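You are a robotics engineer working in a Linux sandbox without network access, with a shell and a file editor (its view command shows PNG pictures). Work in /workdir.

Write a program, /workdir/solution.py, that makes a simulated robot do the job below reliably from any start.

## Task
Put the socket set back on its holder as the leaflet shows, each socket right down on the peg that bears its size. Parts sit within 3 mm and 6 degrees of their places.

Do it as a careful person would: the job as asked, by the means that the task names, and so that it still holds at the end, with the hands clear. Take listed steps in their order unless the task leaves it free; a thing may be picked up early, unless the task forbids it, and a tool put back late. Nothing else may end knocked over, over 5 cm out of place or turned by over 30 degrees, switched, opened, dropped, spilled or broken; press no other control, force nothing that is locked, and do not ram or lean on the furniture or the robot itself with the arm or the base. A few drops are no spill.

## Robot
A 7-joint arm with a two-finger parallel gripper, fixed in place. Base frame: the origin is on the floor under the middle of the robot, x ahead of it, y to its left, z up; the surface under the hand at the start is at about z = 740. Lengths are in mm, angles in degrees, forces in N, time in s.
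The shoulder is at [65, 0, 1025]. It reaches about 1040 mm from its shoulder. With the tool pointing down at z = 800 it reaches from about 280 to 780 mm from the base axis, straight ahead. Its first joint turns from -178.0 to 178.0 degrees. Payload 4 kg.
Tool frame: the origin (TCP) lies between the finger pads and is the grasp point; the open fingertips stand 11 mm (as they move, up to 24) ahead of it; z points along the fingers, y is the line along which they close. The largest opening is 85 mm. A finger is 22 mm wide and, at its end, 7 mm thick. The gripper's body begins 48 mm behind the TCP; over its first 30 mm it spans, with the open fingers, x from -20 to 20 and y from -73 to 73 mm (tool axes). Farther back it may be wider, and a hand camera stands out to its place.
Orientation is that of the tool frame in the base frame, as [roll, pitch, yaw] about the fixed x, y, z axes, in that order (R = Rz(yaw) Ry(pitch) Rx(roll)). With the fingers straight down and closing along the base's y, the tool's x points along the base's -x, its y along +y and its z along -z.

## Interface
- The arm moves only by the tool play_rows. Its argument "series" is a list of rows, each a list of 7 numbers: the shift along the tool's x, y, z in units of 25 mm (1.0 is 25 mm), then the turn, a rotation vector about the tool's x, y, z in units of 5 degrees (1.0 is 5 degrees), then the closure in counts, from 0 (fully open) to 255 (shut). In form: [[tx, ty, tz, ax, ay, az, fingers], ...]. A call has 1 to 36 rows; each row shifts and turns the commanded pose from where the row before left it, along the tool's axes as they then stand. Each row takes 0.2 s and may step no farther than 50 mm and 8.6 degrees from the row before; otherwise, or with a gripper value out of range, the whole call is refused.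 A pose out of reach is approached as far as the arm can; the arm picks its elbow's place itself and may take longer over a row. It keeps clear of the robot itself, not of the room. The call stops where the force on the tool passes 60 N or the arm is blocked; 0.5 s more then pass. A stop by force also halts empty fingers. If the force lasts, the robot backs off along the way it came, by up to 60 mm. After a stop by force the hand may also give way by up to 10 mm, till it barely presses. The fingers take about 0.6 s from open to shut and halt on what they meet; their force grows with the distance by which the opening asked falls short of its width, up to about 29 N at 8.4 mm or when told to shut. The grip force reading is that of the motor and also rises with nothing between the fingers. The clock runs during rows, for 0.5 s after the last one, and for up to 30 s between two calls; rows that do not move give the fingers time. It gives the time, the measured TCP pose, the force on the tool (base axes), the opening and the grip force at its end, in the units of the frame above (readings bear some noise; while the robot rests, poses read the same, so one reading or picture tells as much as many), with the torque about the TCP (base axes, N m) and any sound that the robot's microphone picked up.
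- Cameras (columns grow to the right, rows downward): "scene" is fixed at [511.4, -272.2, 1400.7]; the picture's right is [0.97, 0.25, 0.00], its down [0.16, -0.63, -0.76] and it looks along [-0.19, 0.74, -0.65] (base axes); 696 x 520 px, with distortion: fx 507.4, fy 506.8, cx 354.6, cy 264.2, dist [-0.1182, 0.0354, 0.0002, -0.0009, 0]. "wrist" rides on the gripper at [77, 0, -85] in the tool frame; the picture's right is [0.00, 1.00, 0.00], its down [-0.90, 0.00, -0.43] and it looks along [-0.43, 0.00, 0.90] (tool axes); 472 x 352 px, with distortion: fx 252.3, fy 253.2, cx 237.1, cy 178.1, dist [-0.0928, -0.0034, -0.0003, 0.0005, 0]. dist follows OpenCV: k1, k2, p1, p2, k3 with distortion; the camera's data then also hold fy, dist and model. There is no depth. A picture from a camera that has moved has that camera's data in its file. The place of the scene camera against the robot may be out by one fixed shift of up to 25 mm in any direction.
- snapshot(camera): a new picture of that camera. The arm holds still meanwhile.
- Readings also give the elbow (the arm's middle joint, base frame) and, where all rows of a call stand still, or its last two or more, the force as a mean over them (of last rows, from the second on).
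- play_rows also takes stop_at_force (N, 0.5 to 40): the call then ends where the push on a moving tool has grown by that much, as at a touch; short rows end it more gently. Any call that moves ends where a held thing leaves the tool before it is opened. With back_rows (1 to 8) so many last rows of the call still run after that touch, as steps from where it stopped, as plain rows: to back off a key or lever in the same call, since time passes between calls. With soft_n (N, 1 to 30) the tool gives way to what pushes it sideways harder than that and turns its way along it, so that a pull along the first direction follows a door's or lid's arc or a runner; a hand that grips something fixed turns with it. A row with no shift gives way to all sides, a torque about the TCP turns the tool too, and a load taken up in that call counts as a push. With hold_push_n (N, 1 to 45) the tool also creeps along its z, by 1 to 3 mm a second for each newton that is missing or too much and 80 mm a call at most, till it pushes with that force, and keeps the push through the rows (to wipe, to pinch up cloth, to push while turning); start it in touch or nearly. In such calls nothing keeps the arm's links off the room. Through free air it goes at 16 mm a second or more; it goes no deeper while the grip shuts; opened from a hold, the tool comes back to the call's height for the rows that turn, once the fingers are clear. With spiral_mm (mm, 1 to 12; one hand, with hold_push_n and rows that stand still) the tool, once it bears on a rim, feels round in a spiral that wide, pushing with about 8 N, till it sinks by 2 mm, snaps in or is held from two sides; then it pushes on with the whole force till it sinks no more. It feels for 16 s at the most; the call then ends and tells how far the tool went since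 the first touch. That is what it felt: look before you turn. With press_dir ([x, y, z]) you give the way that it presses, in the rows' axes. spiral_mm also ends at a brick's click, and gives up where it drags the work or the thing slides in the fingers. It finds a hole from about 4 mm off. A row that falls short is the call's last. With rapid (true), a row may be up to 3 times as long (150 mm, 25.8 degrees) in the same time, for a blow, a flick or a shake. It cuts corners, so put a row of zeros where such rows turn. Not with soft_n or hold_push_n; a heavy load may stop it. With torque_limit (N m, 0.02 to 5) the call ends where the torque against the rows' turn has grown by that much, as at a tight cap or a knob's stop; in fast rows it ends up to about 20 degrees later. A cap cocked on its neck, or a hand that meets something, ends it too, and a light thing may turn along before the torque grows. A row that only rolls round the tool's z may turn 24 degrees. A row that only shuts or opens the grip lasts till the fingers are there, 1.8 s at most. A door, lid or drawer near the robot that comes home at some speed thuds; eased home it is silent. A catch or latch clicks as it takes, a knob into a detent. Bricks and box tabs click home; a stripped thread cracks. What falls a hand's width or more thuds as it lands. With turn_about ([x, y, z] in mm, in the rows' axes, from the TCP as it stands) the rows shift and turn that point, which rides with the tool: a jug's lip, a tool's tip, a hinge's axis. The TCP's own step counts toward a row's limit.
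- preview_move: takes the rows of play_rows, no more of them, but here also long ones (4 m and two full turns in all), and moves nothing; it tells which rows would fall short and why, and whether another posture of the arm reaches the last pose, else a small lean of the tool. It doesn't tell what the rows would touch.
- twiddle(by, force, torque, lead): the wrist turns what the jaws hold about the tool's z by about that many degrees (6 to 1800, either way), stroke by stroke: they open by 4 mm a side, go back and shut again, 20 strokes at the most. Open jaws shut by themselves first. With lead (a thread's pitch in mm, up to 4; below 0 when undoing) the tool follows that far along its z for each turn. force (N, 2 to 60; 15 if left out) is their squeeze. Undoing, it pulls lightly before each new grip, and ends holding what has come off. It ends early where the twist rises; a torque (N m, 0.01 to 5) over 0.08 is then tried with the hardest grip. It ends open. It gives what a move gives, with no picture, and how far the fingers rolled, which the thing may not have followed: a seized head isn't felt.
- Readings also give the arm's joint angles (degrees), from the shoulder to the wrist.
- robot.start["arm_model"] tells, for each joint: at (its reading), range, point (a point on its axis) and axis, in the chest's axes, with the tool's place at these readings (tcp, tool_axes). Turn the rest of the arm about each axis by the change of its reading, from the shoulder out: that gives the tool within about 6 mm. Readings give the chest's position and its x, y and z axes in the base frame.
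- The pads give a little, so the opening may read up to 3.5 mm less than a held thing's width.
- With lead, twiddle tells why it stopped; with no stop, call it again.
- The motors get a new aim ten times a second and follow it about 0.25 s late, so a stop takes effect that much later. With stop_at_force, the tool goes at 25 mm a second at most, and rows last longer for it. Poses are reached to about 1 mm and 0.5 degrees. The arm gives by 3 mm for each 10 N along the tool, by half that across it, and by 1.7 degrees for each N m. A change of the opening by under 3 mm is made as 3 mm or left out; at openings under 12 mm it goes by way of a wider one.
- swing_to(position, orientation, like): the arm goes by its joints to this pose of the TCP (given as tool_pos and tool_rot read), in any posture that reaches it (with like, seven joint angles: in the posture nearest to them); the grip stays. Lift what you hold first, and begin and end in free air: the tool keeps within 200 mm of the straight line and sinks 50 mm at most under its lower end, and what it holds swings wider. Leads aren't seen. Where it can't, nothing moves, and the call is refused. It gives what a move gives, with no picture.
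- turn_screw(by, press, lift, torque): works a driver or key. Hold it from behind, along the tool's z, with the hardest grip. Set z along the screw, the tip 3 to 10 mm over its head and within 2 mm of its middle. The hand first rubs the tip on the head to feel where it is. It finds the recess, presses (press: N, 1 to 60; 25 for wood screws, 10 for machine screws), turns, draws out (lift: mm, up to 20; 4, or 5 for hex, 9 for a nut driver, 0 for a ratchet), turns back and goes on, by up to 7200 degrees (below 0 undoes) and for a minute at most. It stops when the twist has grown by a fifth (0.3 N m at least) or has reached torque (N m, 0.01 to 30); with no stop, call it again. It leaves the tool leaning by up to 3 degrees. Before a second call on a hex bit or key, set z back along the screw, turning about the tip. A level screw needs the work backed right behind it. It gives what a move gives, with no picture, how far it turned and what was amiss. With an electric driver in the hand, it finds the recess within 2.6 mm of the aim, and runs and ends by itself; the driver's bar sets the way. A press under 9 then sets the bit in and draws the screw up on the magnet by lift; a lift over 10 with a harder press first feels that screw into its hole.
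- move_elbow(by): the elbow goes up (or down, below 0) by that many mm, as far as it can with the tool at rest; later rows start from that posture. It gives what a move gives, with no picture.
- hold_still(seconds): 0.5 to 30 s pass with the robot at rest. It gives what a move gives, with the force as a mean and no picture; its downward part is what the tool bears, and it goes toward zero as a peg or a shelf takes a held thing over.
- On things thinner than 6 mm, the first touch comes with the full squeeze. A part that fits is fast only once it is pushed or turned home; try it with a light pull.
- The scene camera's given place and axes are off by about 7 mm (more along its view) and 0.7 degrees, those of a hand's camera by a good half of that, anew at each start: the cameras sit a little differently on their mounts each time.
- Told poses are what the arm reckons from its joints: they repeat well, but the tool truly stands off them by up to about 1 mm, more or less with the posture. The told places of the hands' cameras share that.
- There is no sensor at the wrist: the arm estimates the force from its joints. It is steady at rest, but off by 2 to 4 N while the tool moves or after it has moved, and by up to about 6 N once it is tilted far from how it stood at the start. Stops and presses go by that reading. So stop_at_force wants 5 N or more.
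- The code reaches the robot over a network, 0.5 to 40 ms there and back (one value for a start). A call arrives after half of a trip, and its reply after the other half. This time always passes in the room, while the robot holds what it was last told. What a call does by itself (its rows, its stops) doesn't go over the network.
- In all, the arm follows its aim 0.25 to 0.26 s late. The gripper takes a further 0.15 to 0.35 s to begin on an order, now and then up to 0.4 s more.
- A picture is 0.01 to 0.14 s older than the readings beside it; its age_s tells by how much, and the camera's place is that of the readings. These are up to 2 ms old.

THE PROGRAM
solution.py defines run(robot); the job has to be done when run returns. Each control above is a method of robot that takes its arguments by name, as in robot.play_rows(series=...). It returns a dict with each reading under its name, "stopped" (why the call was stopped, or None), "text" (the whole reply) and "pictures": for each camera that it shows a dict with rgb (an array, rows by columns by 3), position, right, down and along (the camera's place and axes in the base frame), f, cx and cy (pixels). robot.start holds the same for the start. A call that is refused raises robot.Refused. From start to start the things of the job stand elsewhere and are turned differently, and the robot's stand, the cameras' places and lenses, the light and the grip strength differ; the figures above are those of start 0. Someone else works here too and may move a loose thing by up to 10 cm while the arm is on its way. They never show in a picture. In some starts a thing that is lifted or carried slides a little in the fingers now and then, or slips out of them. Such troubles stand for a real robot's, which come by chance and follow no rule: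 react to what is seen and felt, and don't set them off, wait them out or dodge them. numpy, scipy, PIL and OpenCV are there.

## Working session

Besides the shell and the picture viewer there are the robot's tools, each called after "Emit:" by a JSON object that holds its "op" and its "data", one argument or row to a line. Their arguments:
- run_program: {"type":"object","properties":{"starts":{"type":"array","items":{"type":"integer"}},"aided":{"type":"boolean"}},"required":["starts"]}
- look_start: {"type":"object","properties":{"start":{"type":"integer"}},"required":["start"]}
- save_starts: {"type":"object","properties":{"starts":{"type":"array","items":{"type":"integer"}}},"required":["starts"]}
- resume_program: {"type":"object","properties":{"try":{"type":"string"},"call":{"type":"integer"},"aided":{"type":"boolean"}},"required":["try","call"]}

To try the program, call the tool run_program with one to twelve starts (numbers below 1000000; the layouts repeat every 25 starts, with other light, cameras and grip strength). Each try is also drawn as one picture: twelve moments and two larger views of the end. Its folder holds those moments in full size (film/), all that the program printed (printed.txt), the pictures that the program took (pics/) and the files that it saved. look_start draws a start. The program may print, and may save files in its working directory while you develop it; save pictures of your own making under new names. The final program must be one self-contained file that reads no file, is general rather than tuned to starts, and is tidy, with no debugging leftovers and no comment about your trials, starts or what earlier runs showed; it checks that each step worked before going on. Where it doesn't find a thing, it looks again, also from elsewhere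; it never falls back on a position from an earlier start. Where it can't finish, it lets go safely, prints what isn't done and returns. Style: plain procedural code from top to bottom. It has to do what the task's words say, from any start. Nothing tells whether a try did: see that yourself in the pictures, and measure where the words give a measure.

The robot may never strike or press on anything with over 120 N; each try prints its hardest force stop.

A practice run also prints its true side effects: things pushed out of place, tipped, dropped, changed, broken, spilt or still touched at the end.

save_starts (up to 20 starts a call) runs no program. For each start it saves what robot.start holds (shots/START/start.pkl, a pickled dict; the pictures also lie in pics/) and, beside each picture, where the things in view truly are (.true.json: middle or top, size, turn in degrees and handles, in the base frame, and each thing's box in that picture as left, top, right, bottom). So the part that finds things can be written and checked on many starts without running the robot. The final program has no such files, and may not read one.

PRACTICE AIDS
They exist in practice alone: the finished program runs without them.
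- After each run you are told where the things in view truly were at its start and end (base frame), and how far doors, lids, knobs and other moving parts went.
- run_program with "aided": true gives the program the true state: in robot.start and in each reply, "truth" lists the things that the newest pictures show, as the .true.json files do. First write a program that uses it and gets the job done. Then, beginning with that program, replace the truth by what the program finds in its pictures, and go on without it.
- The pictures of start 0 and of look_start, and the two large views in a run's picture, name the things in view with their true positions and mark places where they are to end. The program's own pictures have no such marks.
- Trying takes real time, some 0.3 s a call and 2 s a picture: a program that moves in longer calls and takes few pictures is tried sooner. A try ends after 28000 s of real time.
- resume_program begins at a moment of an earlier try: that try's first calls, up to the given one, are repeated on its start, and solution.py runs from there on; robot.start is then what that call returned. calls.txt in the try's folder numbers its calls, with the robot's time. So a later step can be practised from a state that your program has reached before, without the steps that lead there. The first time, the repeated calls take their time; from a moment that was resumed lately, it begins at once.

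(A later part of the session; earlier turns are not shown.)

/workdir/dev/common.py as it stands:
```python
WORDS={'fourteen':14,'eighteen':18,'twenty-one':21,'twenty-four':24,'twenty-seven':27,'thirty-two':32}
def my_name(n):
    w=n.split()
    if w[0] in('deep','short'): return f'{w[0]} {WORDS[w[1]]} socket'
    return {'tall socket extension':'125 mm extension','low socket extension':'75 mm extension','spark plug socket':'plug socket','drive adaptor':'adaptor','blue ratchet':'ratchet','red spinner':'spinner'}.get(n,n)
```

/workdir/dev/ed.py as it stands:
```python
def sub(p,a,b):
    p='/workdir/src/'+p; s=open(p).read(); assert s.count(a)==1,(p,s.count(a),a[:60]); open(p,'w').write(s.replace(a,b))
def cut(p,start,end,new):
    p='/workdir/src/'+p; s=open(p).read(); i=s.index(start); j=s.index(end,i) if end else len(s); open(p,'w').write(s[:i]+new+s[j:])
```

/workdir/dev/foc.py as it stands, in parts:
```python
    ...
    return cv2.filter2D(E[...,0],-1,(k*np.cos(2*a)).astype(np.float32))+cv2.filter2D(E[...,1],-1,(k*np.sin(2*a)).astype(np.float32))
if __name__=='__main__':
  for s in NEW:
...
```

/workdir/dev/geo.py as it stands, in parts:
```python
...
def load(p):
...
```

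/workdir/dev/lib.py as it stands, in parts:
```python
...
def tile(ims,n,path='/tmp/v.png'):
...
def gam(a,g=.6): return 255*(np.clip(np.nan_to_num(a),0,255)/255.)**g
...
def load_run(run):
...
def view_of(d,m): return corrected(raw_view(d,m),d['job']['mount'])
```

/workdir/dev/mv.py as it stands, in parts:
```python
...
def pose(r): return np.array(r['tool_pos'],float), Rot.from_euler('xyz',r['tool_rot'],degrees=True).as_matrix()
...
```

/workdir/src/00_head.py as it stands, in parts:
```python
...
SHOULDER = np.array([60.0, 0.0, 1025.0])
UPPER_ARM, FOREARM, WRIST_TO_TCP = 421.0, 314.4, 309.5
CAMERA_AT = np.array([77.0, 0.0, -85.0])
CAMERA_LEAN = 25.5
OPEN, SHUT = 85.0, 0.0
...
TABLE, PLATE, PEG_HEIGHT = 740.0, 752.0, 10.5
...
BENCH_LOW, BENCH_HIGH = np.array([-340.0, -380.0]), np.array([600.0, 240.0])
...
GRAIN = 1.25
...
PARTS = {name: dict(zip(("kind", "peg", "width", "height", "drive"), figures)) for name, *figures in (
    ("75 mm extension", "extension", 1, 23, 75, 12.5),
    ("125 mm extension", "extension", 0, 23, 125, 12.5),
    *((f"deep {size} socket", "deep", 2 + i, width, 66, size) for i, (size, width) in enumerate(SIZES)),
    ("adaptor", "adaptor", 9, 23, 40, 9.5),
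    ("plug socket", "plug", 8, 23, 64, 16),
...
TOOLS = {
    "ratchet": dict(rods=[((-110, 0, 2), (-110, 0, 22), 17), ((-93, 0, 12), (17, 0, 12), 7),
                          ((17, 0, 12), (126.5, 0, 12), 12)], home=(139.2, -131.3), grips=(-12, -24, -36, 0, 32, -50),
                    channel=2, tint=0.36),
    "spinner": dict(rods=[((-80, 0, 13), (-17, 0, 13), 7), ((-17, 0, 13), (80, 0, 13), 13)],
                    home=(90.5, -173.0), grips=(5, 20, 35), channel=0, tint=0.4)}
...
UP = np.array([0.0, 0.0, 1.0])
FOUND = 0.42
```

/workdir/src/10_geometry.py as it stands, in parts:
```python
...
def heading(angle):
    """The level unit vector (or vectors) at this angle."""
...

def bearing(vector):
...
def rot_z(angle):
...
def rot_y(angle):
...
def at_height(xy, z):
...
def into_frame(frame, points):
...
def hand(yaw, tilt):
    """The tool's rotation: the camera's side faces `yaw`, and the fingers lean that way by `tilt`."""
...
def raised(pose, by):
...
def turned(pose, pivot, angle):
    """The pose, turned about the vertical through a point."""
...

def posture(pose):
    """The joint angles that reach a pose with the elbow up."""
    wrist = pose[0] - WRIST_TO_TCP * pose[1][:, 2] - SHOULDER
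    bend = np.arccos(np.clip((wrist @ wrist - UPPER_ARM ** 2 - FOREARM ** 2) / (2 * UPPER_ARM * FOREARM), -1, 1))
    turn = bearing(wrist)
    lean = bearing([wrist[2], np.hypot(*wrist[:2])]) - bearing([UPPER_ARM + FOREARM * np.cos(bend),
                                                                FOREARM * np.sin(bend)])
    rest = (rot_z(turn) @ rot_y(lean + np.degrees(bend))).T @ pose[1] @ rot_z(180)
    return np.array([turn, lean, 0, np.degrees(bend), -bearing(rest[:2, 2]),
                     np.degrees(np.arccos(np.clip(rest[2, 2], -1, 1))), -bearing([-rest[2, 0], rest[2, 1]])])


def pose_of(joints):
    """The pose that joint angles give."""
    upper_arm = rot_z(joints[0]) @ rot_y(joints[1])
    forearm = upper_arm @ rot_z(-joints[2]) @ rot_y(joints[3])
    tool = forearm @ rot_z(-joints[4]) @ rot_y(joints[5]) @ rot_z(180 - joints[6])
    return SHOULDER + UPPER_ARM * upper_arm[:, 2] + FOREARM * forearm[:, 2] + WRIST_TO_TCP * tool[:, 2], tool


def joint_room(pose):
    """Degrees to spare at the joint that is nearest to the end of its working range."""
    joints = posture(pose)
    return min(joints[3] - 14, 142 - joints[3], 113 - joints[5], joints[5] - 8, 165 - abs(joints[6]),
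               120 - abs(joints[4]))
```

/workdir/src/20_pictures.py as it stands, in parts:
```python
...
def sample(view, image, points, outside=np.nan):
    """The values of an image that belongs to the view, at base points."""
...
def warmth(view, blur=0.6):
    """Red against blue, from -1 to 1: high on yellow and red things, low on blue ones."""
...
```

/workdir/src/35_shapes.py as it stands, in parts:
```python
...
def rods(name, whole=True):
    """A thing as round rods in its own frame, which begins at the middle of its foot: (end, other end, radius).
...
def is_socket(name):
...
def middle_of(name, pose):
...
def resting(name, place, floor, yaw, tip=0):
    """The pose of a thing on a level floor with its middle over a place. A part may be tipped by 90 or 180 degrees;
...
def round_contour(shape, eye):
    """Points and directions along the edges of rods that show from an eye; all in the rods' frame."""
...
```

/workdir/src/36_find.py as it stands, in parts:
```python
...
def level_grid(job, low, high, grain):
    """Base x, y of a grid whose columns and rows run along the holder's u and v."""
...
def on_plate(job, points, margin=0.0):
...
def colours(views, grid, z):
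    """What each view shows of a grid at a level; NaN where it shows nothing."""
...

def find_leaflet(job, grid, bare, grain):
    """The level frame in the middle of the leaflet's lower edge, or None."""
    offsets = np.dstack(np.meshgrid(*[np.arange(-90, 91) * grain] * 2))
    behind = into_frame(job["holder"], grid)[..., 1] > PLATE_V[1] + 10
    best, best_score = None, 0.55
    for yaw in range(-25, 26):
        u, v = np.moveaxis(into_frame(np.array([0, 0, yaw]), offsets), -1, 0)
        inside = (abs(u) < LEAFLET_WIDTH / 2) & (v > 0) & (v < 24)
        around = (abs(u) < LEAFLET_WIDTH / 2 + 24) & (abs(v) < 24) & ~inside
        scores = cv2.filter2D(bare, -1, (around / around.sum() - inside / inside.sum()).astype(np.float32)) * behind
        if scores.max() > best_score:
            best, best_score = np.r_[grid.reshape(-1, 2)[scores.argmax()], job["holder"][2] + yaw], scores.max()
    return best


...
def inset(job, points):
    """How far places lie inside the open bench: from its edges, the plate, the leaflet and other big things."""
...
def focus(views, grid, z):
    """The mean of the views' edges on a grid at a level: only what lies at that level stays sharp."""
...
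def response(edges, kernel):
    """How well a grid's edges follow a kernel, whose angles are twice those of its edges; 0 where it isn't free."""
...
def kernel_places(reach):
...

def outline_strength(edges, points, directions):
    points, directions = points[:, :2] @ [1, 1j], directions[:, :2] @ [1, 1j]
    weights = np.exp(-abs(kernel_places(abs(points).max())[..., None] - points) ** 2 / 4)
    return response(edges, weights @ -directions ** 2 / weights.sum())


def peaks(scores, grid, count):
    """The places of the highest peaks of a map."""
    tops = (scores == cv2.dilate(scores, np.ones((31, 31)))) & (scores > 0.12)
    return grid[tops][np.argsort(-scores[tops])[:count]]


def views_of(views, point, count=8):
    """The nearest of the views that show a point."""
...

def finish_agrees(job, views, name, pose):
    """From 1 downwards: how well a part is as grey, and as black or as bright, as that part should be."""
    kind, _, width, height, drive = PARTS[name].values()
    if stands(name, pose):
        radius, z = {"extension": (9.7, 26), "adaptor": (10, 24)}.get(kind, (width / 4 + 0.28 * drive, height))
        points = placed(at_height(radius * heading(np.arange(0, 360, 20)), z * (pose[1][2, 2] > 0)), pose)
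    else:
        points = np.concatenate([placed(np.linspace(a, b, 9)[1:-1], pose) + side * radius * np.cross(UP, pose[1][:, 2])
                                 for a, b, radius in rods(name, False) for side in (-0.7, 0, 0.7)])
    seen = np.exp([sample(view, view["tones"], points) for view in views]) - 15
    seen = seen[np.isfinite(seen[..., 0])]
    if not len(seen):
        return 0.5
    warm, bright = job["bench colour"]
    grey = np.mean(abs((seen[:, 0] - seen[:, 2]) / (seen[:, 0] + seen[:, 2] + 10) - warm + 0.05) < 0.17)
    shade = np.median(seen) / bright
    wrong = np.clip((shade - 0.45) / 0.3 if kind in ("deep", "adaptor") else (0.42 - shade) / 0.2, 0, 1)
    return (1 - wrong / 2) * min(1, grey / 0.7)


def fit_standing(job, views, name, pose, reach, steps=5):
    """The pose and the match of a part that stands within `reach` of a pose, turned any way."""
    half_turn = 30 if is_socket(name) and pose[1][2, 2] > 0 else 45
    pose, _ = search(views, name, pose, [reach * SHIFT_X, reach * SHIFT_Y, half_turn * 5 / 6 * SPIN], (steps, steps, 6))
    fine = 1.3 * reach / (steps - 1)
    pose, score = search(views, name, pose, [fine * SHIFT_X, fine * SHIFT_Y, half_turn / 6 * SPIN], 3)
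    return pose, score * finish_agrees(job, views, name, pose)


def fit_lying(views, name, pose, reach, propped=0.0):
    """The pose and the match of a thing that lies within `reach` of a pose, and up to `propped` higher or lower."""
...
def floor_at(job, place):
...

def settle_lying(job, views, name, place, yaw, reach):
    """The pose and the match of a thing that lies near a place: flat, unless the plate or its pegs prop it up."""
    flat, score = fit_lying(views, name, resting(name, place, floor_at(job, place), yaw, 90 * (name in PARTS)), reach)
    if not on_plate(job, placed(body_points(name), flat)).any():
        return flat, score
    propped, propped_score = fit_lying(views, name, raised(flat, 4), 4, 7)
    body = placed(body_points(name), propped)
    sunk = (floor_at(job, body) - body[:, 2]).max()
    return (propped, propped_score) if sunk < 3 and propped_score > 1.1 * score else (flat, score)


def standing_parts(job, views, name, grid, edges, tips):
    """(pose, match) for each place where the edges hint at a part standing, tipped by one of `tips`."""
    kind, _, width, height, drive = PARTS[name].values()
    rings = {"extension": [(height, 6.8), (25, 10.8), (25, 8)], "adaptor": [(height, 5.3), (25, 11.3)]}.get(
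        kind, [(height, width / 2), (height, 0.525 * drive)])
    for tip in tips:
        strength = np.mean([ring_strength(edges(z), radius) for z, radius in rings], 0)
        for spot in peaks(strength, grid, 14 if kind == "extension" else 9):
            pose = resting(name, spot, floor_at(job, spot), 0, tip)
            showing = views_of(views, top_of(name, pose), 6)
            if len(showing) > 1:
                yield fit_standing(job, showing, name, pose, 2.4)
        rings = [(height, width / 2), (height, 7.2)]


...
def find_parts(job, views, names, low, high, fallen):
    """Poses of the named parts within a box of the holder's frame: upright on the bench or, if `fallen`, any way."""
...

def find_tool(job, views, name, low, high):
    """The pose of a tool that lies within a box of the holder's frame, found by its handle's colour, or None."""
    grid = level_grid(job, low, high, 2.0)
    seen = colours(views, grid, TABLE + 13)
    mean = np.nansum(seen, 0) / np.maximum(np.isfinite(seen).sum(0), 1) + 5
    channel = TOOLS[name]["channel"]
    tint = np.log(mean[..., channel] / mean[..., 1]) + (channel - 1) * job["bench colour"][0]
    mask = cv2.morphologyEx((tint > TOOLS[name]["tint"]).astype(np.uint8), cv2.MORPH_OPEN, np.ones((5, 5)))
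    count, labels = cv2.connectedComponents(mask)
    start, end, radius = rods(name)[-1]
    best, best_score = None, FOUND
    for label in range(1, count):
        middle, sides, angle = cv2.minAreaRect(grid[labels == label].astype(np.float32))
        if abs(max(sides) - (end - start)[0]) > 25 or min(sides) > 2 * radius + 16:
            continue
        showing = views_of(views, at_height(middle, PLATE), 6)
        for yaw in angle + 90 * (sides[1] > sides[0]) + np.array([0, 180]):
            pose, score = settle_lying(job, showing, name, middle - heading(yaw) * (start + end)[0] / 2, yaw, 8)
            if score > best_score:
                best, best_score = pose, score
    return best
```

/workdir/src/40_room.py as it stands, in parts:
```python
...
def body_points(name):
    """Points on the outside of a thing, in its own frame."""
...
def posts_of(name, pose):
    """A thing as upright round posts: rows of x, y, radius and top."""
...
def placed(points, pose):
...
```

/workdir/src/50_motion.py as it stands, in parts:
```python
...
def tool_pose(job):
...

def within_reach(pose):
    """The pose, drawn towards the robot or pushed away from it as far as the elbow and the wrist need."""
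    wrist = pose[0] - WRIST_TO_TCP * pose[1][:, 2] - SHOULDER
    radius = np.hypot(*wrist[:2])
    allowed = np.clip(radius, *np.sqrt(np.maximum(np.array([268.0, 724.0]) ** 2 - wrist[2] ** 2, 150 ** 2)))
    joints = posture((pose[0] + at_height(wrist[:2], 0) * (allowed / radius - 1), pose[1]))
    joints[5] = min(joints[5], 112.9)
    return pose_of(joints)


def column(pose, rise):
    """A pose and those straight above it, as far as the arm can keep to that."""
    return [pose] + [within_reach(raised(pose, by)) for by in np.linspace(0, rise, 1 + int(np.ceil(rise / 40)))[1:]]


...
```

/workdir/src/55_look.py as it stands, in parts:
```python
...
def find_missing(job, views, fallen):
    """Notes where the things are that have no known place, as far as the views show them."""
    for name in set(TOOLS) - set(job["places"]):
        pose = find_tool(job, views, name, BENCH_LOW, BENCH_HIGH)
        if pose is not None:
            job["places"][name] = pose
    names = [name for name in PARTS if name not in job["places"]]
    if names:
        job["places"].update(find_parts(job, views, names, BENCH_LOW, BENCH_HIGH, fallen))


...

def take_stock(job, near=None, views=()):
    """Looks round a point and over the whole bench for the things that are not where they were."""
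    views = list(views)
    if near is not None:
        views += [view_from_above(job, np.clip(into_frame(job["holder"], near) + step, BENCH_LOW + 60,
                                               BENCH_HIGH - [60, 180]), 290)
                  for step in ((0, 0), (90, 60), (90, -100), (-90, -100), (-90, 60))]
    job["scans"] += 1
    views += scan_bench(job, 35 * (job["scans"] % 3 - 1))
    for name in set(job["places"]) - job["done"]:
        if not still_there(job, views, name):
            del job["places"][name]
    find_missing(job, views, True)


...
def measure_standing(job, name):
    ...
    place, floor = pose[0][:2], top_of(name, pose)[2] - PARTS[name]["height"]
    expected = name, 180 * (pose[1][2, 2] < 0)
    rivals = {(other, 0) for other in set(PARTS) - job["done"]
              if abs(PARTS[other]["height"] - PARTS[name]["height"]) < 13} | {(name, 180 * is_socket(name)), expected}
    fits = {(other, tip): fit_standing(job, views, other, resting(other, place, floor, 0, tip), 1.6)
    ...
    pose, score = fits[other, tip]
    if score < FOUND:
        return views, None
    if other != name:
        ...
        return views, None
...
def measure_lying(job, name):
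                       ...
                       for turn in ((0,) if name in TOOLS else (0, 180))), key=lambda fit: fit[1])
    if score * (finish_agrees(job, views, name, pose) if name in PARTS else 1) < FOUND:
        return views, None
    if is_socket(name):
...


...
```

View /tmp/v.png

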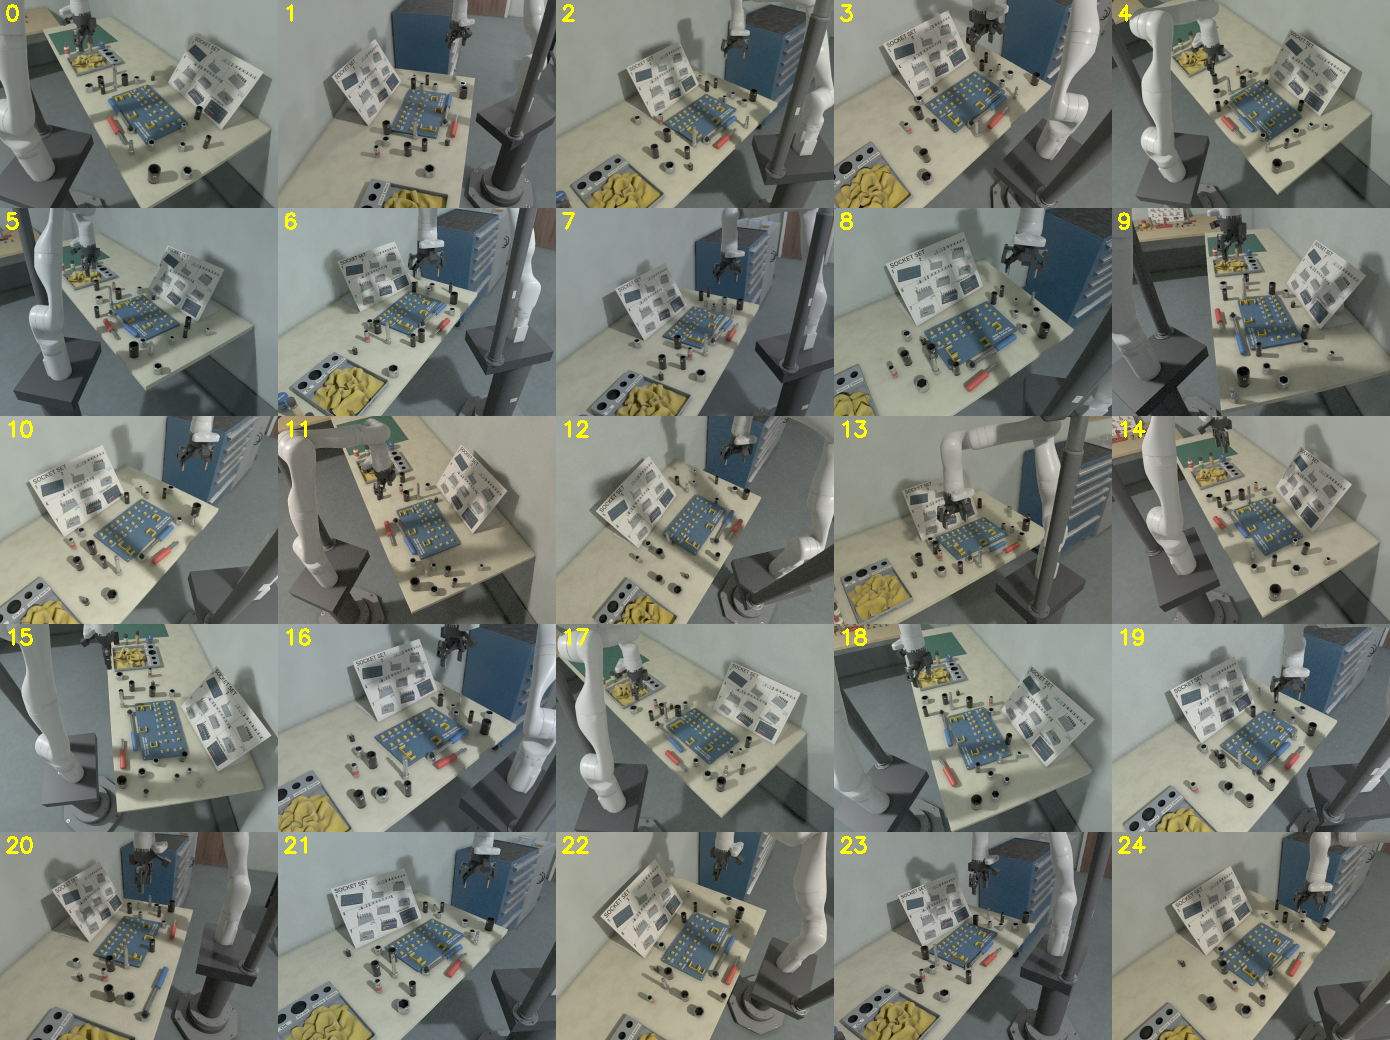

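```bash
cd /workdir && cat > solution.py <<E
$(cat src/00_head.py src/10_geometry.py src/50_motion.py)
def run(robot):
    job=dict(robot=robot,reading=robot.start,opening=OPEN); job['aim']=tool_pose(job)
    def go(q):
        q=np.array(q,float); goal=pose_of(q)
        try: job['reading']=robot.swing_to(position=goal[0].tolist(),orientation=Rotation.from_matrix(goal[1]).as_euler('xyz',degrees=True).tolist(),like=q.tolist())
        except robot.Refused as e: return False
        return abs(job['reading']['joint angles']-q).max()<(12 if abs(q[1])>6 else 25)
    out=[]
    for q2,q4,q6 in ((8,125,40),(15,120,35),(15,80,80),(25,105,30),(25,70,80),(32,85,45),(40,70,50),(40,45,90),(48,55,55),(55,30,85),(62,25,70)):
        go((70,q2,0,q4,0,q6,0)); q1=82
        while q1<140 and go((q1,q2,0,q4,0,q6,0)): q1+=4
        out.append((q2,q4,q1-4))
    print(out); out=[]; go((60,20,0,82,0,78,0))
    for q2,q4,q6 in ((2,125,40),(-4,130,45),(-10,134,45),(-18,136,55)):
        go((30,20,0,90,0,60,0)); go((30,q2,0,q4,0,q6,0)); q1=20
        while q1>-90 and go((q1,q2,0,q4,0,q6,0)): q1-=6
        out.append((q2,q4,q1+6))
    print(out); out=[]
    for q2,q4,q6 in ((2,125,40),(-4,130,45),(-10,134,45),(-18,136,55)):
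        go((30,20,0,90,0,60,0)); go((30,q2,0,q4,0,q6,0)); q1=50
        while q1<130 and go((q1,q2,0,q4,0,q6,0)): q1+=6
        out.append((q2,q4,q1-6))
    print(out)
E
```

```text
(no output)
```

Emit:
{"op": "run_program", "data": {
  "starts": [3],
  "aided": true
}}

```text
start 3: the program ran to its end; ended at 265 s after 202 calls; force stops 0; side effects: none; picture: runs/021_start3/film.png
truly, at the start (base frame, mm): deep fourteen socket middle [641.0, -240.0, 773.0], turned 9.0 degrees; short fourteen socket middle [541.0, -243.0, 759.0], turned 37.0 degrees; deep eighteen socket middle [473.0, 268.0, 773.0], turned 71.0 degrees; short eighteen socket middle [541.0, -170.0, 759.0], turned 47.0 degrees; deep twenty-one socket middle [609.0, -171.0, 773.0], turned 159.0 degrees; short twenty-one socket middle [442.0, -153.0, 759.0], turned -110.0 degrees; deep twenty-four socket middle [385.0, 388.0, 773.0], turned -51.0 degrees; short twenty-four socket middle [651.0, 227.0, 759.0], turned -32.0 degrees; deep twenty-seven socket middle [581.0, 281.0, 773.0], turned -87.0 degrees; short twenty-seven socket middle [455.0, -236.0, 759.0], turned 147.0 degrees; deep thirty-two socket middle [329.0, -296.0, 773.0], turned 0.0 degrees; short thirty-two socket middle [312.0, 436.0, 759.0], turned 129.0 degrees; tall socket extension middle [319.0, 160.0, 803.0], turned -98.0 degrees; low socket extension middle [340.0, -136.0, 778.0], turned 31.0 degrees; spark plug socket middle [545.0, 364.0, 772.0], turned 102.0 degrees; drive adaptor middle [663.0, 123.0, 760.0], turned 7.0 degrees
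truly, at the end (base frame, mm): deep fourteen socket middle [641.0, -240.0, 773.0], turned 9.0 degrees; short fourteen socket middle [541.0, -243.0, 759.0], turned 37.0 degrees; deep eighteen socket middle [473.0, 268.0, 773.0], turned 71.0 degrees; short eighteen socket middle [541.0, -170.0, 759.0], turned 47.0 degrees; deep twenty-one socket middle [609.0, -171.0, 773.0], turned 159.0 degrees; short twenty-one socket middle [442.0, -153.0, 759.0], turned -110.0 degrees; deep twenty-four socket middle [385.0, 388.0, 773.0], turned -51.0 degrees; short twenty-four socket middle [651.0, 227.0, 759.0], turned -32.0 degrees; deep twenty-seven socket middle [581.0, 281.0, 773.0], turned -87.0 degrees; short twenty-seven socket middle [455.0, -236.0, 759.0], turned 147.0 degrees; deep thirty-two socket middle [329.0, -296.0, 773.0], turned 0.0 degrees; short thirty-two socket middle [312.0, 436.0, 759.0], turned 129.0 degrees; tall socket extension middle [319.0, 160.0, 803.0], turned -98.0 degrees; low socket extension middle [340.0, -136.0, 778.0], turned 31.0 degrees; spark plug socket middle [545.0, 364.0, 772.0], turned 102.0 degrees; drive adaptor middle [663.0, 123.0, 760.0], turned 7.0 degrees
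[(8, 125, 98), (15, 120, 94), (15, 80, 94), (25, 105, 94), (25, 70, 94), (32, 85, 94), (40, 70, 106), (40, 45, 106), (48, 55, 110), (55, 30, 110), (62, 25, 106)]
[(2, 125, -88), (-4, 130, -88), (-10, 134, -40), (-18, 136, -34)]
[(2, 125, 104), (-4, 130, 98), (-10, 134, 98), (-18, 136, 92)]
```

```bash
cd /workdir && python - <<'E'
exec(open('/workdir/dev/ed.py').read())
sub('00_head.py','''CAMERA_AT =''','''MAST, MOST_TURN = np.array([-73.0, 131.0]), 88.0  # the stand's mast, from the shoulder, and how far joint 1 may near it
CAMERA_AT =''')
cut('10_geometry.py','def posture(pose):','def pose_of(','''def wrist_of(pose):
    """The place of the wrist, from the shoulder."""
    return pose[0] - WRIST_TO_TCP * pose[1][:, 2] - SHOULDER


def posture(pose):
    """The joint angles that reach a pose with the elbow up, but aside where the mast is in its way."""
    wrist = wrist_of(pose)
    turn = min(bearing(wrist), MOST_TURN)
    ahead = wrist[:2] @ heading(turn)
    share = (wrist @ wrist + UPPER_ARM ** 2 - FOREARM ** 2) / (2 * UPPER_ARM * np.hypot(ahead, wrist[2]))
    lean = bearing([wrist[2], ahead]) - np.degrees(np.arccos(np.clip(share, -1, 1)))
    upper_arm = rot_z(turn) @ rot_y(lean)
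    x, y, z = wrist @ upper_arm - UPPER_ARM * UP
    twist, bend = -bearing([max(x, 1e-3), y]), bearing([z, np.hypot(x, y)])
    rest = (upper_arm @ rot_z(-twist) @ rot_y(bend)).T @ pose[1] @ rot_z(180)
    return np.array([turn, lean, twist, bend, -bearing(rest[:2, 2]),
                     np.degrees(np.arccos(np.clip(rest[2, 2], -1, 1))), -bearing([-rest[2, 0], rest[2, 1]])])


''')
cut('10_geometry.py','def joint_room(pose):',None,'''def joint_room(pose):
    """Degrees to spare at the joint that is nearest to the end of its working range."""
    joints = posture(pose)
    elbow = UPPER_ARM * heading(joints[1])[1] * heading(joints[0])
    to_mast = np.linalg.norm(np.linspace(elbow, wrist_of(pose)[:2], 8) - MAST, axis=1).min()
    return min(joints[1] - 2, 55 - abs(joints[2]), joints[3] - 14, 142 - joints[3], 120 - abs(joints[4]),
               113 - joints[5], joints[5] - 8, 165 - abs(joints[6]), to_mast - 72)
''')
cut('50_motion.py','def within_reach(pose):','def column(','''def within_reach(pose):
    """The pose, drawn towards the robot or pushed away from it as far as the elbow and the wrist need."""
    wrist = wrist_of(pose)
    radius = np.hypot(*wrist[:2])
    folded, stretched, upright = np.sqrt(np.maximum(
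        np.array([268.0, 724.0, FOREARM]) ** 2 - (wrist[2] - np.array([0, 0, UPPER_ARM])) ** 2, 50 ** 2))
    allowed = np.clip(radius, max(folded, upright + 30), stretched)
    joints = posture((pose[0] + at_height(wrist[:2], 0) * (allowed / radius - 1), pose[1]))
    joints[5] = min(joints[5], 112.9)
    return pose_of(joints)


''')
E
cat > /tmp/a.py <<'E'
exec(open('dev/lib.py').read())
rng=np.random.default_rng(0); worst=0
for _ in range(2000):
    p=at_height(SHOULDER[:2]+rng.uniform(300,700)*heading(rng.uniform(-70,120)),rng.uniform(760,1000)),hand(rng.uniform(0,360),rng.uniform(-30,60))
    if joint_room(p)>0: worst=max(worst,np.linalg.norm(pose_of(posture(p))[0]-p[0]))
print(worst)
B=[]
for f in glob.glob('shots/*/pics/*scene.true.json'):
    t=json.load(open(f)); t=t if isinstance(t,list) else t.get('things',t)
    for x in t:
        c=np.array(x.get('centre') or x.get('middle'))[:2]-SHOULDER[:2]; B.append((bearing(c),np.hypot(*c)))
B=np.array(B); print(B[np.argsort(-B[:,0])][:8].round().tolist(),B[np.argsort(B[:,0])][:3].round().tolist(),B[:,1].min(),B[:,1].max())
for b,r in ((100,450),(105,550),(110,650),(115,500)):
    p=at_height(SHOULDER[:2]+r*heading(b),780),hand(b,0); print(b,r,posture(p).round(),round(joint_room(p)))
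ims=[]
for run,call in (('019_start3',163),('017_start5',1316),('014_start7',9999)):
    d=load_run(run); ms=[m for m in d['meta'] if m['call']<=call][-18:]; job=d['job']
    for m in (ms[13],) if run!='014_start7' else (d['meta'][11],):
        v=view_of(d,m); w=warmth(v,.8)-job['bench colour'][0]; ims+=[gam(v['rgb']),128+w*800]; print(job['bench colour'])
tile([ims[i] for i in (0,2,4,1,3,5)],3)
E
rm -f /tmp/v.png; python /tmp/a.py
```

```text
5.115907697472721e-13
[[105.0, 629.0], [101.0, 620.0], [100.0, 524.0], [99.0, 626.0], [99.0, 544.0], [98.0, 633.0], [97.0, 649.0], [97.0, 603.0]] [[-49.0, 407.0], [-48.0, 400.0], [-37.0, 319.0]] 240.07707095847366 891.5716460273958
100 450 [ 88.  41. -18. 105.  20.  37. -18.] 29
105 550 [ 88.  53. -31.  83.  31.  53. -23.] 24
110 650 [ 88.  76. -70.  55.  67.  83. -29.] -15
115 500 [ 88.  53. -46.  95.  46.  53. -37.] 9
(np.float32(0.109044574), np.float32(109.98844))
(np.float32(0.06901408), np.float32(106.53223))
(np.float32(0.08406394), np.float32(91.72894))
```

View /tmp/v.png

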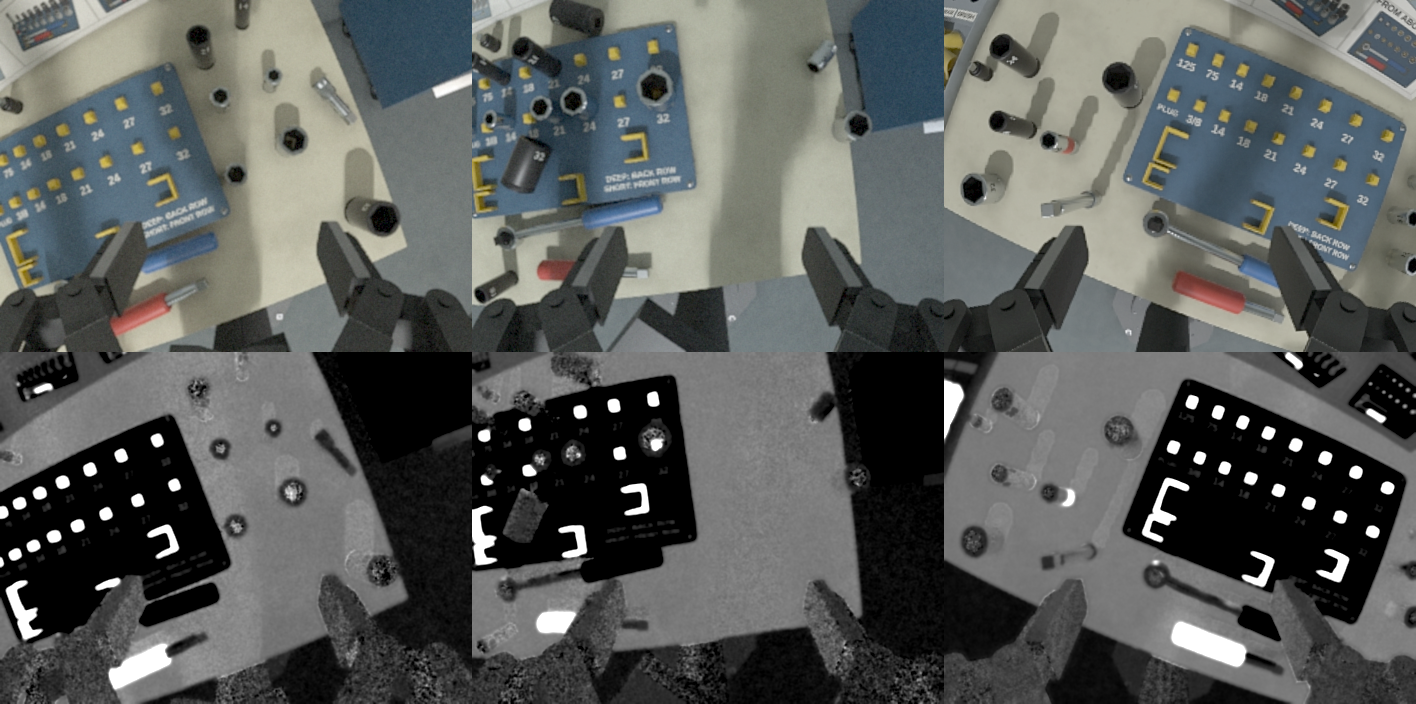

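```bash
cd /workdir && cat > dev/bench_find.py <<'E'
exec(open('dev/lib.py').read())
import os
def scans(run):
    d=load_run(run); M=d['meta']; calls=sorted({int(l[1:l.index('|')]) for l in open(f'runs/{run}/log.txt') if 'FIND' in l or 'take_stock' in l or 'relocate' in l})
    seen=set()
    for c in calls:
        ms=[m for m in M if m['call']<=c][-18:]; T={}
        for m in ms: T.update(m['truth'])
        odd={n:t for n,t in T.items() if n in PARTS and t['tilt']>20 and t['centre'][2]>700}
        key=tuple(sorted((n,tuple(np.round(np.array(t['centre'])/20))) for n,t in odd.items()))
        if not odd or key in seen: continue
        seen.add(key); places={}
        for n,p in ms[-1]['places'].items():
            if n in TOOLS or (n in T and n not in odd and np.linalg.norm(middle_of(n,p)-T[n]['centre'])<10) or n not in T: places[n]=p
        yield c,dict(d['job'],places=places,done=ms[-1]['done']),[view_of(d,m) for m in ms],T
if __name__=='__main__':
  for run in sys.argv[1:]:
    for c,job,views,T in scans(run):
        names=[n for n in PARTS if n not in job['places']]; t=time.time(); LOGS=[]
        _lp=globals().setdefault('_lp0',lying_parts)
        def lying_parts(job,views,name,*a):
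            for p,s in _lp(job,views,name,*a): LOGS.append((name,p,s)); yield p,s
        r=find_parts(job,views,names,BENCH_LOW,BENCH_HIGH,True); out=[]
        for n in names:
            tc=np.array(T[n]['centre']) if n in T else np.zeros(3); ok=n in r and np.linalg.norm(middle_of(n,r[n])-tc)<9
            tr=max([s for m,p,s in LOGS if m==n and np.linalg.norm(middle_of(n,p)-tc)<9]+[0]); fa=max([(s,tuple(into_frame(job['holder'],middle_of(n,p)).round().tolist())) for m,p,s in LOGS if m==n and np.linalg.norm(middle_of(n,p)-tc)>20]+[(0,0)])
            out.append(f"   {n:17s} tilt {T[n]['tilt'] if n in T else '?'} z {tc[2]:.0f} {'ok' if ok else 'none' if n not in r else 'WRONG'} true {tr:.2f} false {fa[0]:.2f} {fa[1]}")
        print(run,c,f'{time.time()-t:.0f}s'); print('\n'.join(out),flush=True)
E
grep -c "FIND" runs/014*/log.txt; (python dev/bench_find.py 017_start3 019_start3 > /tmp/b1.txt 2>&1 &  python dev/bench_find.py 017_start5 019_start5 > /tmp/b2.txt 2>&1; wait); cat /tmp/b1.txt /tmp/b2.txt; grep -h "left the tool" runs/014*/log.txt | cut -c1-60
```

```text
runs/014_start11/log.txt:0
runs/014_start13/log.txt:0
runs/014_start2/log.txt:0
runs/014_start6/log.txt:0
runs/014_start7/log.txt:0
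runs/014_start8/log.txt:0
017_start3 530 97s
   75 mm extension   tilt 0 z 778 ok true 0.00 false 0.33 (189.0, -302.0)
   125 mm extension  tilt 92 z 750 ok true 0.62 false 0.38 (-257.0, -153.0)
   deep 18 socket    tilt 180 z 773 ok true 0.00 false 1.13 (-139.0, -57.0)
   deep 21 socket    tilt 91 z 755 ok true 0.85 false 0.26 (275.0, -188.0)
   deep 24 socket    tilt 0 z 773 ok true 0.00 false 0.62 (-142.0, -56.0)
017_start3 766 27s
   125 mm extension  tilt 92 z 750 WRONG true 0.56 false 0.77 (223.0, -344.0)
   deep 18 socket    tilt 180 z 773 WRONG true 0.00 false 1.20 (-139.0, -57.0)
   deep 21 socket    tilt 91 z 755 ok true 0.81 false 0.86 (-130.0, -204.0)
   deep 32 socket    tilt 90 z 762 ok true 0.91 false 0.33 (-127.0, -61.0)
017_start3 914 23s
   125 mm extension  tilt 92 z 750 ok true 0.55 false 0.38 (533.0, -302.0)
   deep 18 socket    tilt 180 z 773 ok true 0.00 false 1.18 (-139.0, -57.0)
   deep 21 socket    tilt 91 z 755 ok true 0.88 false 0.66 (-82.0, -86.0)
   deep 32 socket    tilt 90 z 762 ok true 0.97 false 0.34 (-129.0, -62.0)
019_start3 163 8s
   75 mm extension   tilt 96 z 750 none true 0.00 false 0.33 (188.0, -302.0)
019_start3 1043 19s
   75 mm extension   tilt 96 z 750 WRONG true 0.00 false 0.43 (530.0, -315.0)
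   deep 18 socket    tilt 90 z 13 none true 0.00 false 0.35 (528.0, -306.0)
   adaptor           tilt 90 z 12 WRONG true 0.00 false 0.48 (222.0, -199.0)
   plug socket       tilt 90 z 752 ok true 0.65 false 0.73 (531.0, -307.0)
019_start3 1287 19s
   75 mm extension   tilt 96 z 750 none true 0.00 false 0.31 (236.0, -242.0)
   deep 18 socket    tilt 90 z 13 none true 0.00 false 0.33 (164.0, -261.0)
   adaptor           tilt 90 z 12 WRONG true 0.00 false 0.43 (475.0, -288.0)
   short 14 socket   tilt 90 z 751 ok true 0.69 false 0.58 (117.0, -316.0)
017_start5 1316 109s
   75 mm extension   tilt 96 z 750 WRONG true 0.00 false 0.51 (163.0, -312.0)
   125 mm extension  tilt 92 z 10 WRONG true 0.00 false 0.67 (-91.0, -134.0)
   deep 24 socket    tilt 90 z 757 ok true 0.95 false 0.46 (131.0, -316.0)
   deep 27 socket    tilt 90 z 759 ok true 0.88 false 0.90 (-95.0, -149.0)
   deep 32 socket    tilt 90 z 774 ok true 0.81 false 0.59 (-96.0, -147.0)
   short 18 socket   tilt 90 z 753 WRONG true 0.00 false 0.60 (-321.0, -273.0)
   short 27 socket   tilt 0 z 759 ok true 0.00 false 0.57 (-2.0, -37.0)
[360|502]   CALL play_rows 2 stopped in row 2: the held thin
[231|338]   CALL play_rows 2 stopped in row 2: the held thin
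[474|672]   CALL play_rows 2 stopped in row 1: the held thin
[111|162]   CALL play_rows 28 stopped in row 5: the held thi
[215|286]   CALL play_rows 19 stopped in row 14: the held th
[600|807]   CALL play_rows 2 stopped in row 2: the held thin
[165|240]   CALL play_rows 32 stopped in row 4: the held thi
[305|408]   CALL play_rows 2 stopped in row 2: the held thin
[360|477]   CALL play_rows 2 stopped in row 2: the held thin
[591|799]   CALL play_rows 10 stopped in row 5: the held thi
[165|230]   CALL play_rows 22 stopped in row 8: the held thi
[490|666]   CALL play_rows 22 stopped in row 4: the held thi
[586|792]   CALL play_rows 2 stopped in row 1: the held thin
```

```bash
cd /workdir && python - <<'E'
exec(open('/workdir/dev/ed.py').read())
sub('36_find.py','''def find_leaflet(''','''def metal_share(job, views, points):
    """For each point, the share of the views that show metal or the plug socket's band there: not the bench, the plate
    or its pegs."""
    red, green, blue = np.moveaxis(np.exp([sample(view, view["tones"], points) for view in views]) - 15, -1, 0)
    warm, bright = job["bench colour"]
    colder = warm - (red - blue) / (red + blue + 1)
    metal = np.where((red + green + blue < bright) | (red > 1.6 * green), 1, np.clip(colder / 0.04 - 0.6, 0, 1))
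    return np.nansum(metal * (colder < 0.28), 0) / (np.isfinite(red).sum(0) + 0.1)


def find_leaflet(''')
cut('36_find.py','def outline_strength(','def peaks(','''def dabs(points):
    """For each point a soft dab on a kernel, along the last axis."""
    points = points[:, :2] @ [1, 1j]
    weights = np.exp(-abs(kernel_places(abs(points).max())[..., None] - points) ** 2 / 4)
    return weights / weights.sum((0, 1))


def outline_strength(edges, points, directions):
    return response(edges, dabs(points) @ -(directions[:, :2] @ [1, 1j]) ** 2 / len(points))


@functools.cache
def section(name):
    """Points on a part's lengthwise section and round it, with weights that give the mean within less that without."""
    inside, outside = [], []
    for a, b, radius in rods(name):
        for z in np.arange(a[2] + 3, b[2] - 2, 5):
            inside += [(0, y, z) for y in np.linspace(3 - radius, radius - 3, 4)]
            outside += [(0, y, z) for y in (-radius - 5, radius + 5)]
    outside += [(0, y, z) for y in np.linspace(-7, 7, 5) for z in (-6, PARTS[name]["height"] + 6)]
    return np.array(inside + outside), np.r_[np.full(len(inside), 1 / len(inside)),
                                             np.full(len(outside), -1 / len(outside))]


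''')
cut('36_find.py','def finish_agrees(','def fit_standing(','''def finish_agrees(job, views, name, points):
    """From 1 downwards: how well points on a part are as grey, and as black or as bright, as that part should be."""
    seen = np.exp([sample(view, view["tones"], points) for view in views]) - 15
    seen = seen[np.isfinite(seen[..., 0])]
    if not len(seen):
        return 0.5
    warm, bright = job["bench colour"]
    grey = np.mean(abs((seen[:, 0] - seen[:, 2]) / (seen[:, 0] + seen[:, 2] + 10) - warm + 0.05) < 0.17)
    shade = np.median(seen) / bright
    black = PARTS[name]["kind"] in ("deep", "adaptor")
    return (1 - np.clip((shade - 0.45) / 0.3 if black else (0.42 - shade) / 0.2, 0, 1) / 2) * min(1, grey / 0.7)


''')
sub('36_find.py','''    return pose, score * finish_agrees(job, views, name, pose)


def fit_lying''','''    kind, _, width, height, drive = PARTS[name].values()
    radius, z = {"extension": (9.7, 26), "adaptor": (10, 24)}.get(kind, (width / 4 + 0.28 * drive, height))
    rim = at_height(radius * heading(np.arange(0, 360, 20)), z * (pose[1][2, 2] > 0))
    return pose, score * finish_agrees(job, views, name, placed(rim, pose))


def fit_lying''')
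cut('36_find.py','def settle_lying(','def standing_parts(','''def settle_lying(job, views, name, place, yaw, reach):
    """The pose and the match of a thing that lies near a place: flat, unless the plate or its pegs prop it up."""
    pose, score = fit_lying(views, name, resting(name, place, floor_at(job, place), yaw, 90 * (name in PARTS)), reach)
    if on_plate(job, placed(body_points(name), pose)).any():
        propped, propped_score = fit_lying(views, name, raised(pose, 4), 4, 7)
        body = placed(body_points(name), propped)
        if (floor_at(job, body) - body[:, 2]).max() < 3 and propped_score > 1.1 * score:
            pose, score = propped, propped_score
    if name in TOOLS:
        return pose, score
    points, weights = placed(section(name)[0], pose), section(name)[1]
    filled = metal_share(job, views, points) @ weights
    return pose, (score + filled) * 0.55 * finish_agrees(job, views, name, points[weights > 0])


''')
cut('36_find.py','def lying_parts(','def find_tool(','''def lying_parts(job, views, name, grid, edges, metal):
    """(pose, match) for each place where the edges and the metal hint at a part lying on its side."""
    flat = resting(name, [0, 0], 0, 0, 90)
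    outline, directions = round_contour(rods(name), (900 * UP - flat[0]) @ flat[1])
    points, weights = section(name)
    level = edges(PARTS[name]["width"] / 2)
    yaws = np.arange(0, 180 if is_socket(name) else 360, min(10, 450 / PARTS[name]["height"]))
    strengths = np.array([outline_strength(level, placed(outline, pose), directions @ pose[1].T)
                          + level[1] * cv2.filter2D(metal, -1, dabs(placed(points, pose)) @ weights) - 0.3
                          for pose in (turned(flat, 0 * UP, yaw) for yaw in yaws)])
    for *spot, yaw in peaks(strengths.max(0), np.dstack([grid, yaws[strengths.argmax(0)]]), 8):
        showing = views_of(views, at_height(spot, PLATE), 6)
        if len(showing) > 1:
            yield settle_lying(job, showing, name, np.array(spot), job["holder"][2] + yaw, 5)


def covers(name, pose, points, margin):
    """Tells which places are within a margin of a thing, as seen from above."""
    return np.any([np.hypot(points[..., 0] - x, points[..., 1] - y) < radius + margin
                   for x, y, radius, _ in posts_of(name, pose)], 0)


def find_parts(job, views, names, fallen):
    """Poses of the named parts: upright on the bench or, if `fallen`, any way and also on the plate."""
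    grid = level_grid(job, BENCH_LOW, BENCH_HIGH, GRAIN)
    plate = on_plate(job, grid)
    metal = np.concatenate([metal_share(job, views, at_height(rows, floor_at(job, rows) + 10))
                            for rows in np.array_split(grid, 6)]).astype(np.float32)
    free = ((inset(job, grid) > 0) | (fallen & on_plate(job, grid, 15))) & (cv2.blur(metal, (9, 9)) > 0.4)
    for name, pose in job["places"].items():
        free[free] = ~covers(name, pose, grid[free], 6)
    level = functools.cache(lambda z: focus(views, grid, z))

    def edges(height):
        on_bench = level(TABLE + height)
        return (np.where(plate[..., None], level(PLATE + height + 3), on_bench) if fallen else on_bench), free

    found = []
    for name in names:
        fits = [*standing_parts(job, views, name, grid, edges, (0, 180) if fallen and is_socket(name) else (0,)),
                *(lying_parts(job, views, name, grid, edges, metal) if fallen else [])]
        found += [(score, name, pose) for pose, score in fits if score > FOUND]
    things, poses, scores = [], {}, np.zeros((len(names), len(found)))
    for score, name, pose in sorted(found, key=lambda fit: -fit[0]):
        same = [i for i, (other, place) in enumerate(things) if covers(other, place, middle_of(name, pose), 7)
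                or covers(name, pose, middle_of(other, place), 7)]
        cell = names.index(name), min(same, default=len(things))
        things += [] if same else [(name, pose)]
        if cell not in poses:
            poses[cell], scores[cell] = pose, score
    return {names[cell[0]]: poses[cell] for cell in zip(*linear_sum_assignment(-scores)) if cell in poses}


''')
sub('36_find.py','''def find_tool(job, views, name, low, high):
    """The pose of a tool that lies within a box of the holder's frame, found by its handle's colour, or None."""
    grid = level_grid(job, low, high, 2.0)''','''def find_tool(job, views, name):
    """The pose of a tool, found by its handle's colour, or None."""
    grid = level_grid(job, BENCH_LOW, BENCH_HIGH, 2.0)''')
sub('55_look.py',"find_tool(job, views, name, BENCH_LOW, BENCH_HIGH)","find_tool(job, views, name)")
sub('55_look.py',"find_parts(job, views, names, BENCH_LOW, BENCH_HIGH, fallen)","find_parts(job, views, names, fallen)")
sub('55_look.py',"    if score * (finish_agrees(job, views, name, pose) if name in PARTS else 1) < FOUND:\n","    if score < FOUND:\n")
E
sed -i 's/names,BENCH_LOW,BENCH_HIGH,True/names,True/' dev/bench_find.py
(python dev/bench_find.py 017_start3 019_start3 > /tmp/b1.txt 2>&1 &  python dev/bench_find.py 017_start5 019_start5 > /tmp/b2.txt 2>&1; wait); cat /tmp/b1.txt /tmp/b2.txt
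```

```text
017_start3 530 62s
   75 mm extension   tilt 0 z 778 ok true 0.00 false 0.56 (-263.0, -203.0)
   125 mm extension  tilt 92 z 750 ok true 0.83 false 0.51 (-319.0, -186.0)
   deep 18 socket    tilt 180 z 773 ok true 0.00 false 1.06 (-139.0, -57.0)
   deep 21 socket    tilt 91 z 755 ok true 0.92 false 0.38 (82.0, -205.0)
   deep 24 socket    tilt 0 z 773 ok true 0.00 false 0.73 (-142.0, -56.0)
017_start3 766 22s
   125 mm extension  tilt 92 z 750 ok true 0.81 false 0.57 (154.0, -346.0)
   deep 18 socket    tilt 180 z 773 ok true 0.00 false 1.14 (-139.0, -57.0)
   deep 21 socket    tilt 91 z 755 ok true 0.90 false 0.72 (-138.0, -202.0)
   deep 32 socket    tilt 90 z 762 ok true 0.89 false 0.49 (-145.0, -54.0)
017_start3 914 20s
   125 mm extension  tilt 92 z 750 ok true 0.79 false 0.48 (-320.0, -230.0)
   deep 18 socket    tilt 180 z 773 ok true 0.00 false 1.08 (-139.0, -57.0)
   deep 21 socket    tilt 91 z 755 ok true 0.93 false 0.65 (-82.0, -86.0)
   deep 32 socket    tilt 90 z 762 ok true 0.96 false 0.50 (-146.0, -55.0)
019_start3 163 6s
   75 mm extension   tilt 96 z 750 ok true 0.69 false 0.38 (-319.0, -178.0)
019_start3 1043 15s
   75 mm extension   tilt 96 z 750 ok true 0.69 false 0.54 (-180.0, -93.0)
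   deep 18 socket    tilt 90 z 13 none true 0.00 false 0.32 (-174.0, -93.0)
   adaptor           tilt 90 z 12 none true 0.00 false 0.26 (-323.0, -284.0)
   plug socket       tilt 90 z 752 ok true 0.80 false 0.56 (516.0, -101.0)
019_start3 1287 15s
   75 mm extension   tilt 96 z 750 ok true 0.72 false 0.57 (447.0, -344.0)
   deep 18 socket    tilt 90 z 13 WRONG true 0.00 false 0.44 (153.0, -210.0)
   adaptor           tilt 90 z 12 none true 0.00 false 0.30 (-175.0, -90.0)
   short 14 socket   tilt 90 z 751 ok true 0.89 false 0.62 (462.0, -345.0)
017_start5 1316 68s
   75 mm extension   tilt 96 z 750 WRONG true 0.26 false 0.61 (-315.0, -256.0)
   125 mm extension  tilt 92 z 10 WRONG true 0.00 false 0.64 (-316.0, -228.0)
   deep 24 socket    tilt 90 z 757 ok true 1.04 false 0.61 (114.0, -133.0)
   deep 27 socket    tilt 90 z 759 ok true 0.73 false 0.93 (-95.0, -149.0)
   deep 32 socket    tilt 90 z 774 ok true 0.84 false 0.73 (-96.0, -147.0)
   short 18 socket   tilt 90 z 753 ok true 0.73 false 0.59 (-321.0, -273.0)
   short 27 socket   tilt 0 z 759 ok true 0.00 false 0.48 (-116.0, -152.0)
```

```bash
cd /workdir && cat > /tmp/a.py <<'E'
__name__='x'; exec(open('dev/bench_find.py').read())
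ims=[]
for run in ('017_start5','019_start3'):
  for c,job,views,T in scans(run):
    grid=level_grid(job,BENCH_LOW,BENCH_HIGH,1.5)
    m=metal_share(job,views,at_height(grid,floor_at(job,grid)+10)); col=np.nan_to_num(np.nanmedian(colours(views,grid,TABLE+10),0))
    a=np.dstack([m*255,m*255,(inset(job,grid)>0)*140]); ims+=[gam(col)[::-1],a[::-1]]; break
tile(ims,2)
E
rm -f /tmp/v.png; python /tmp/a.py 2>/dev/null
```

```text
(no output)
```

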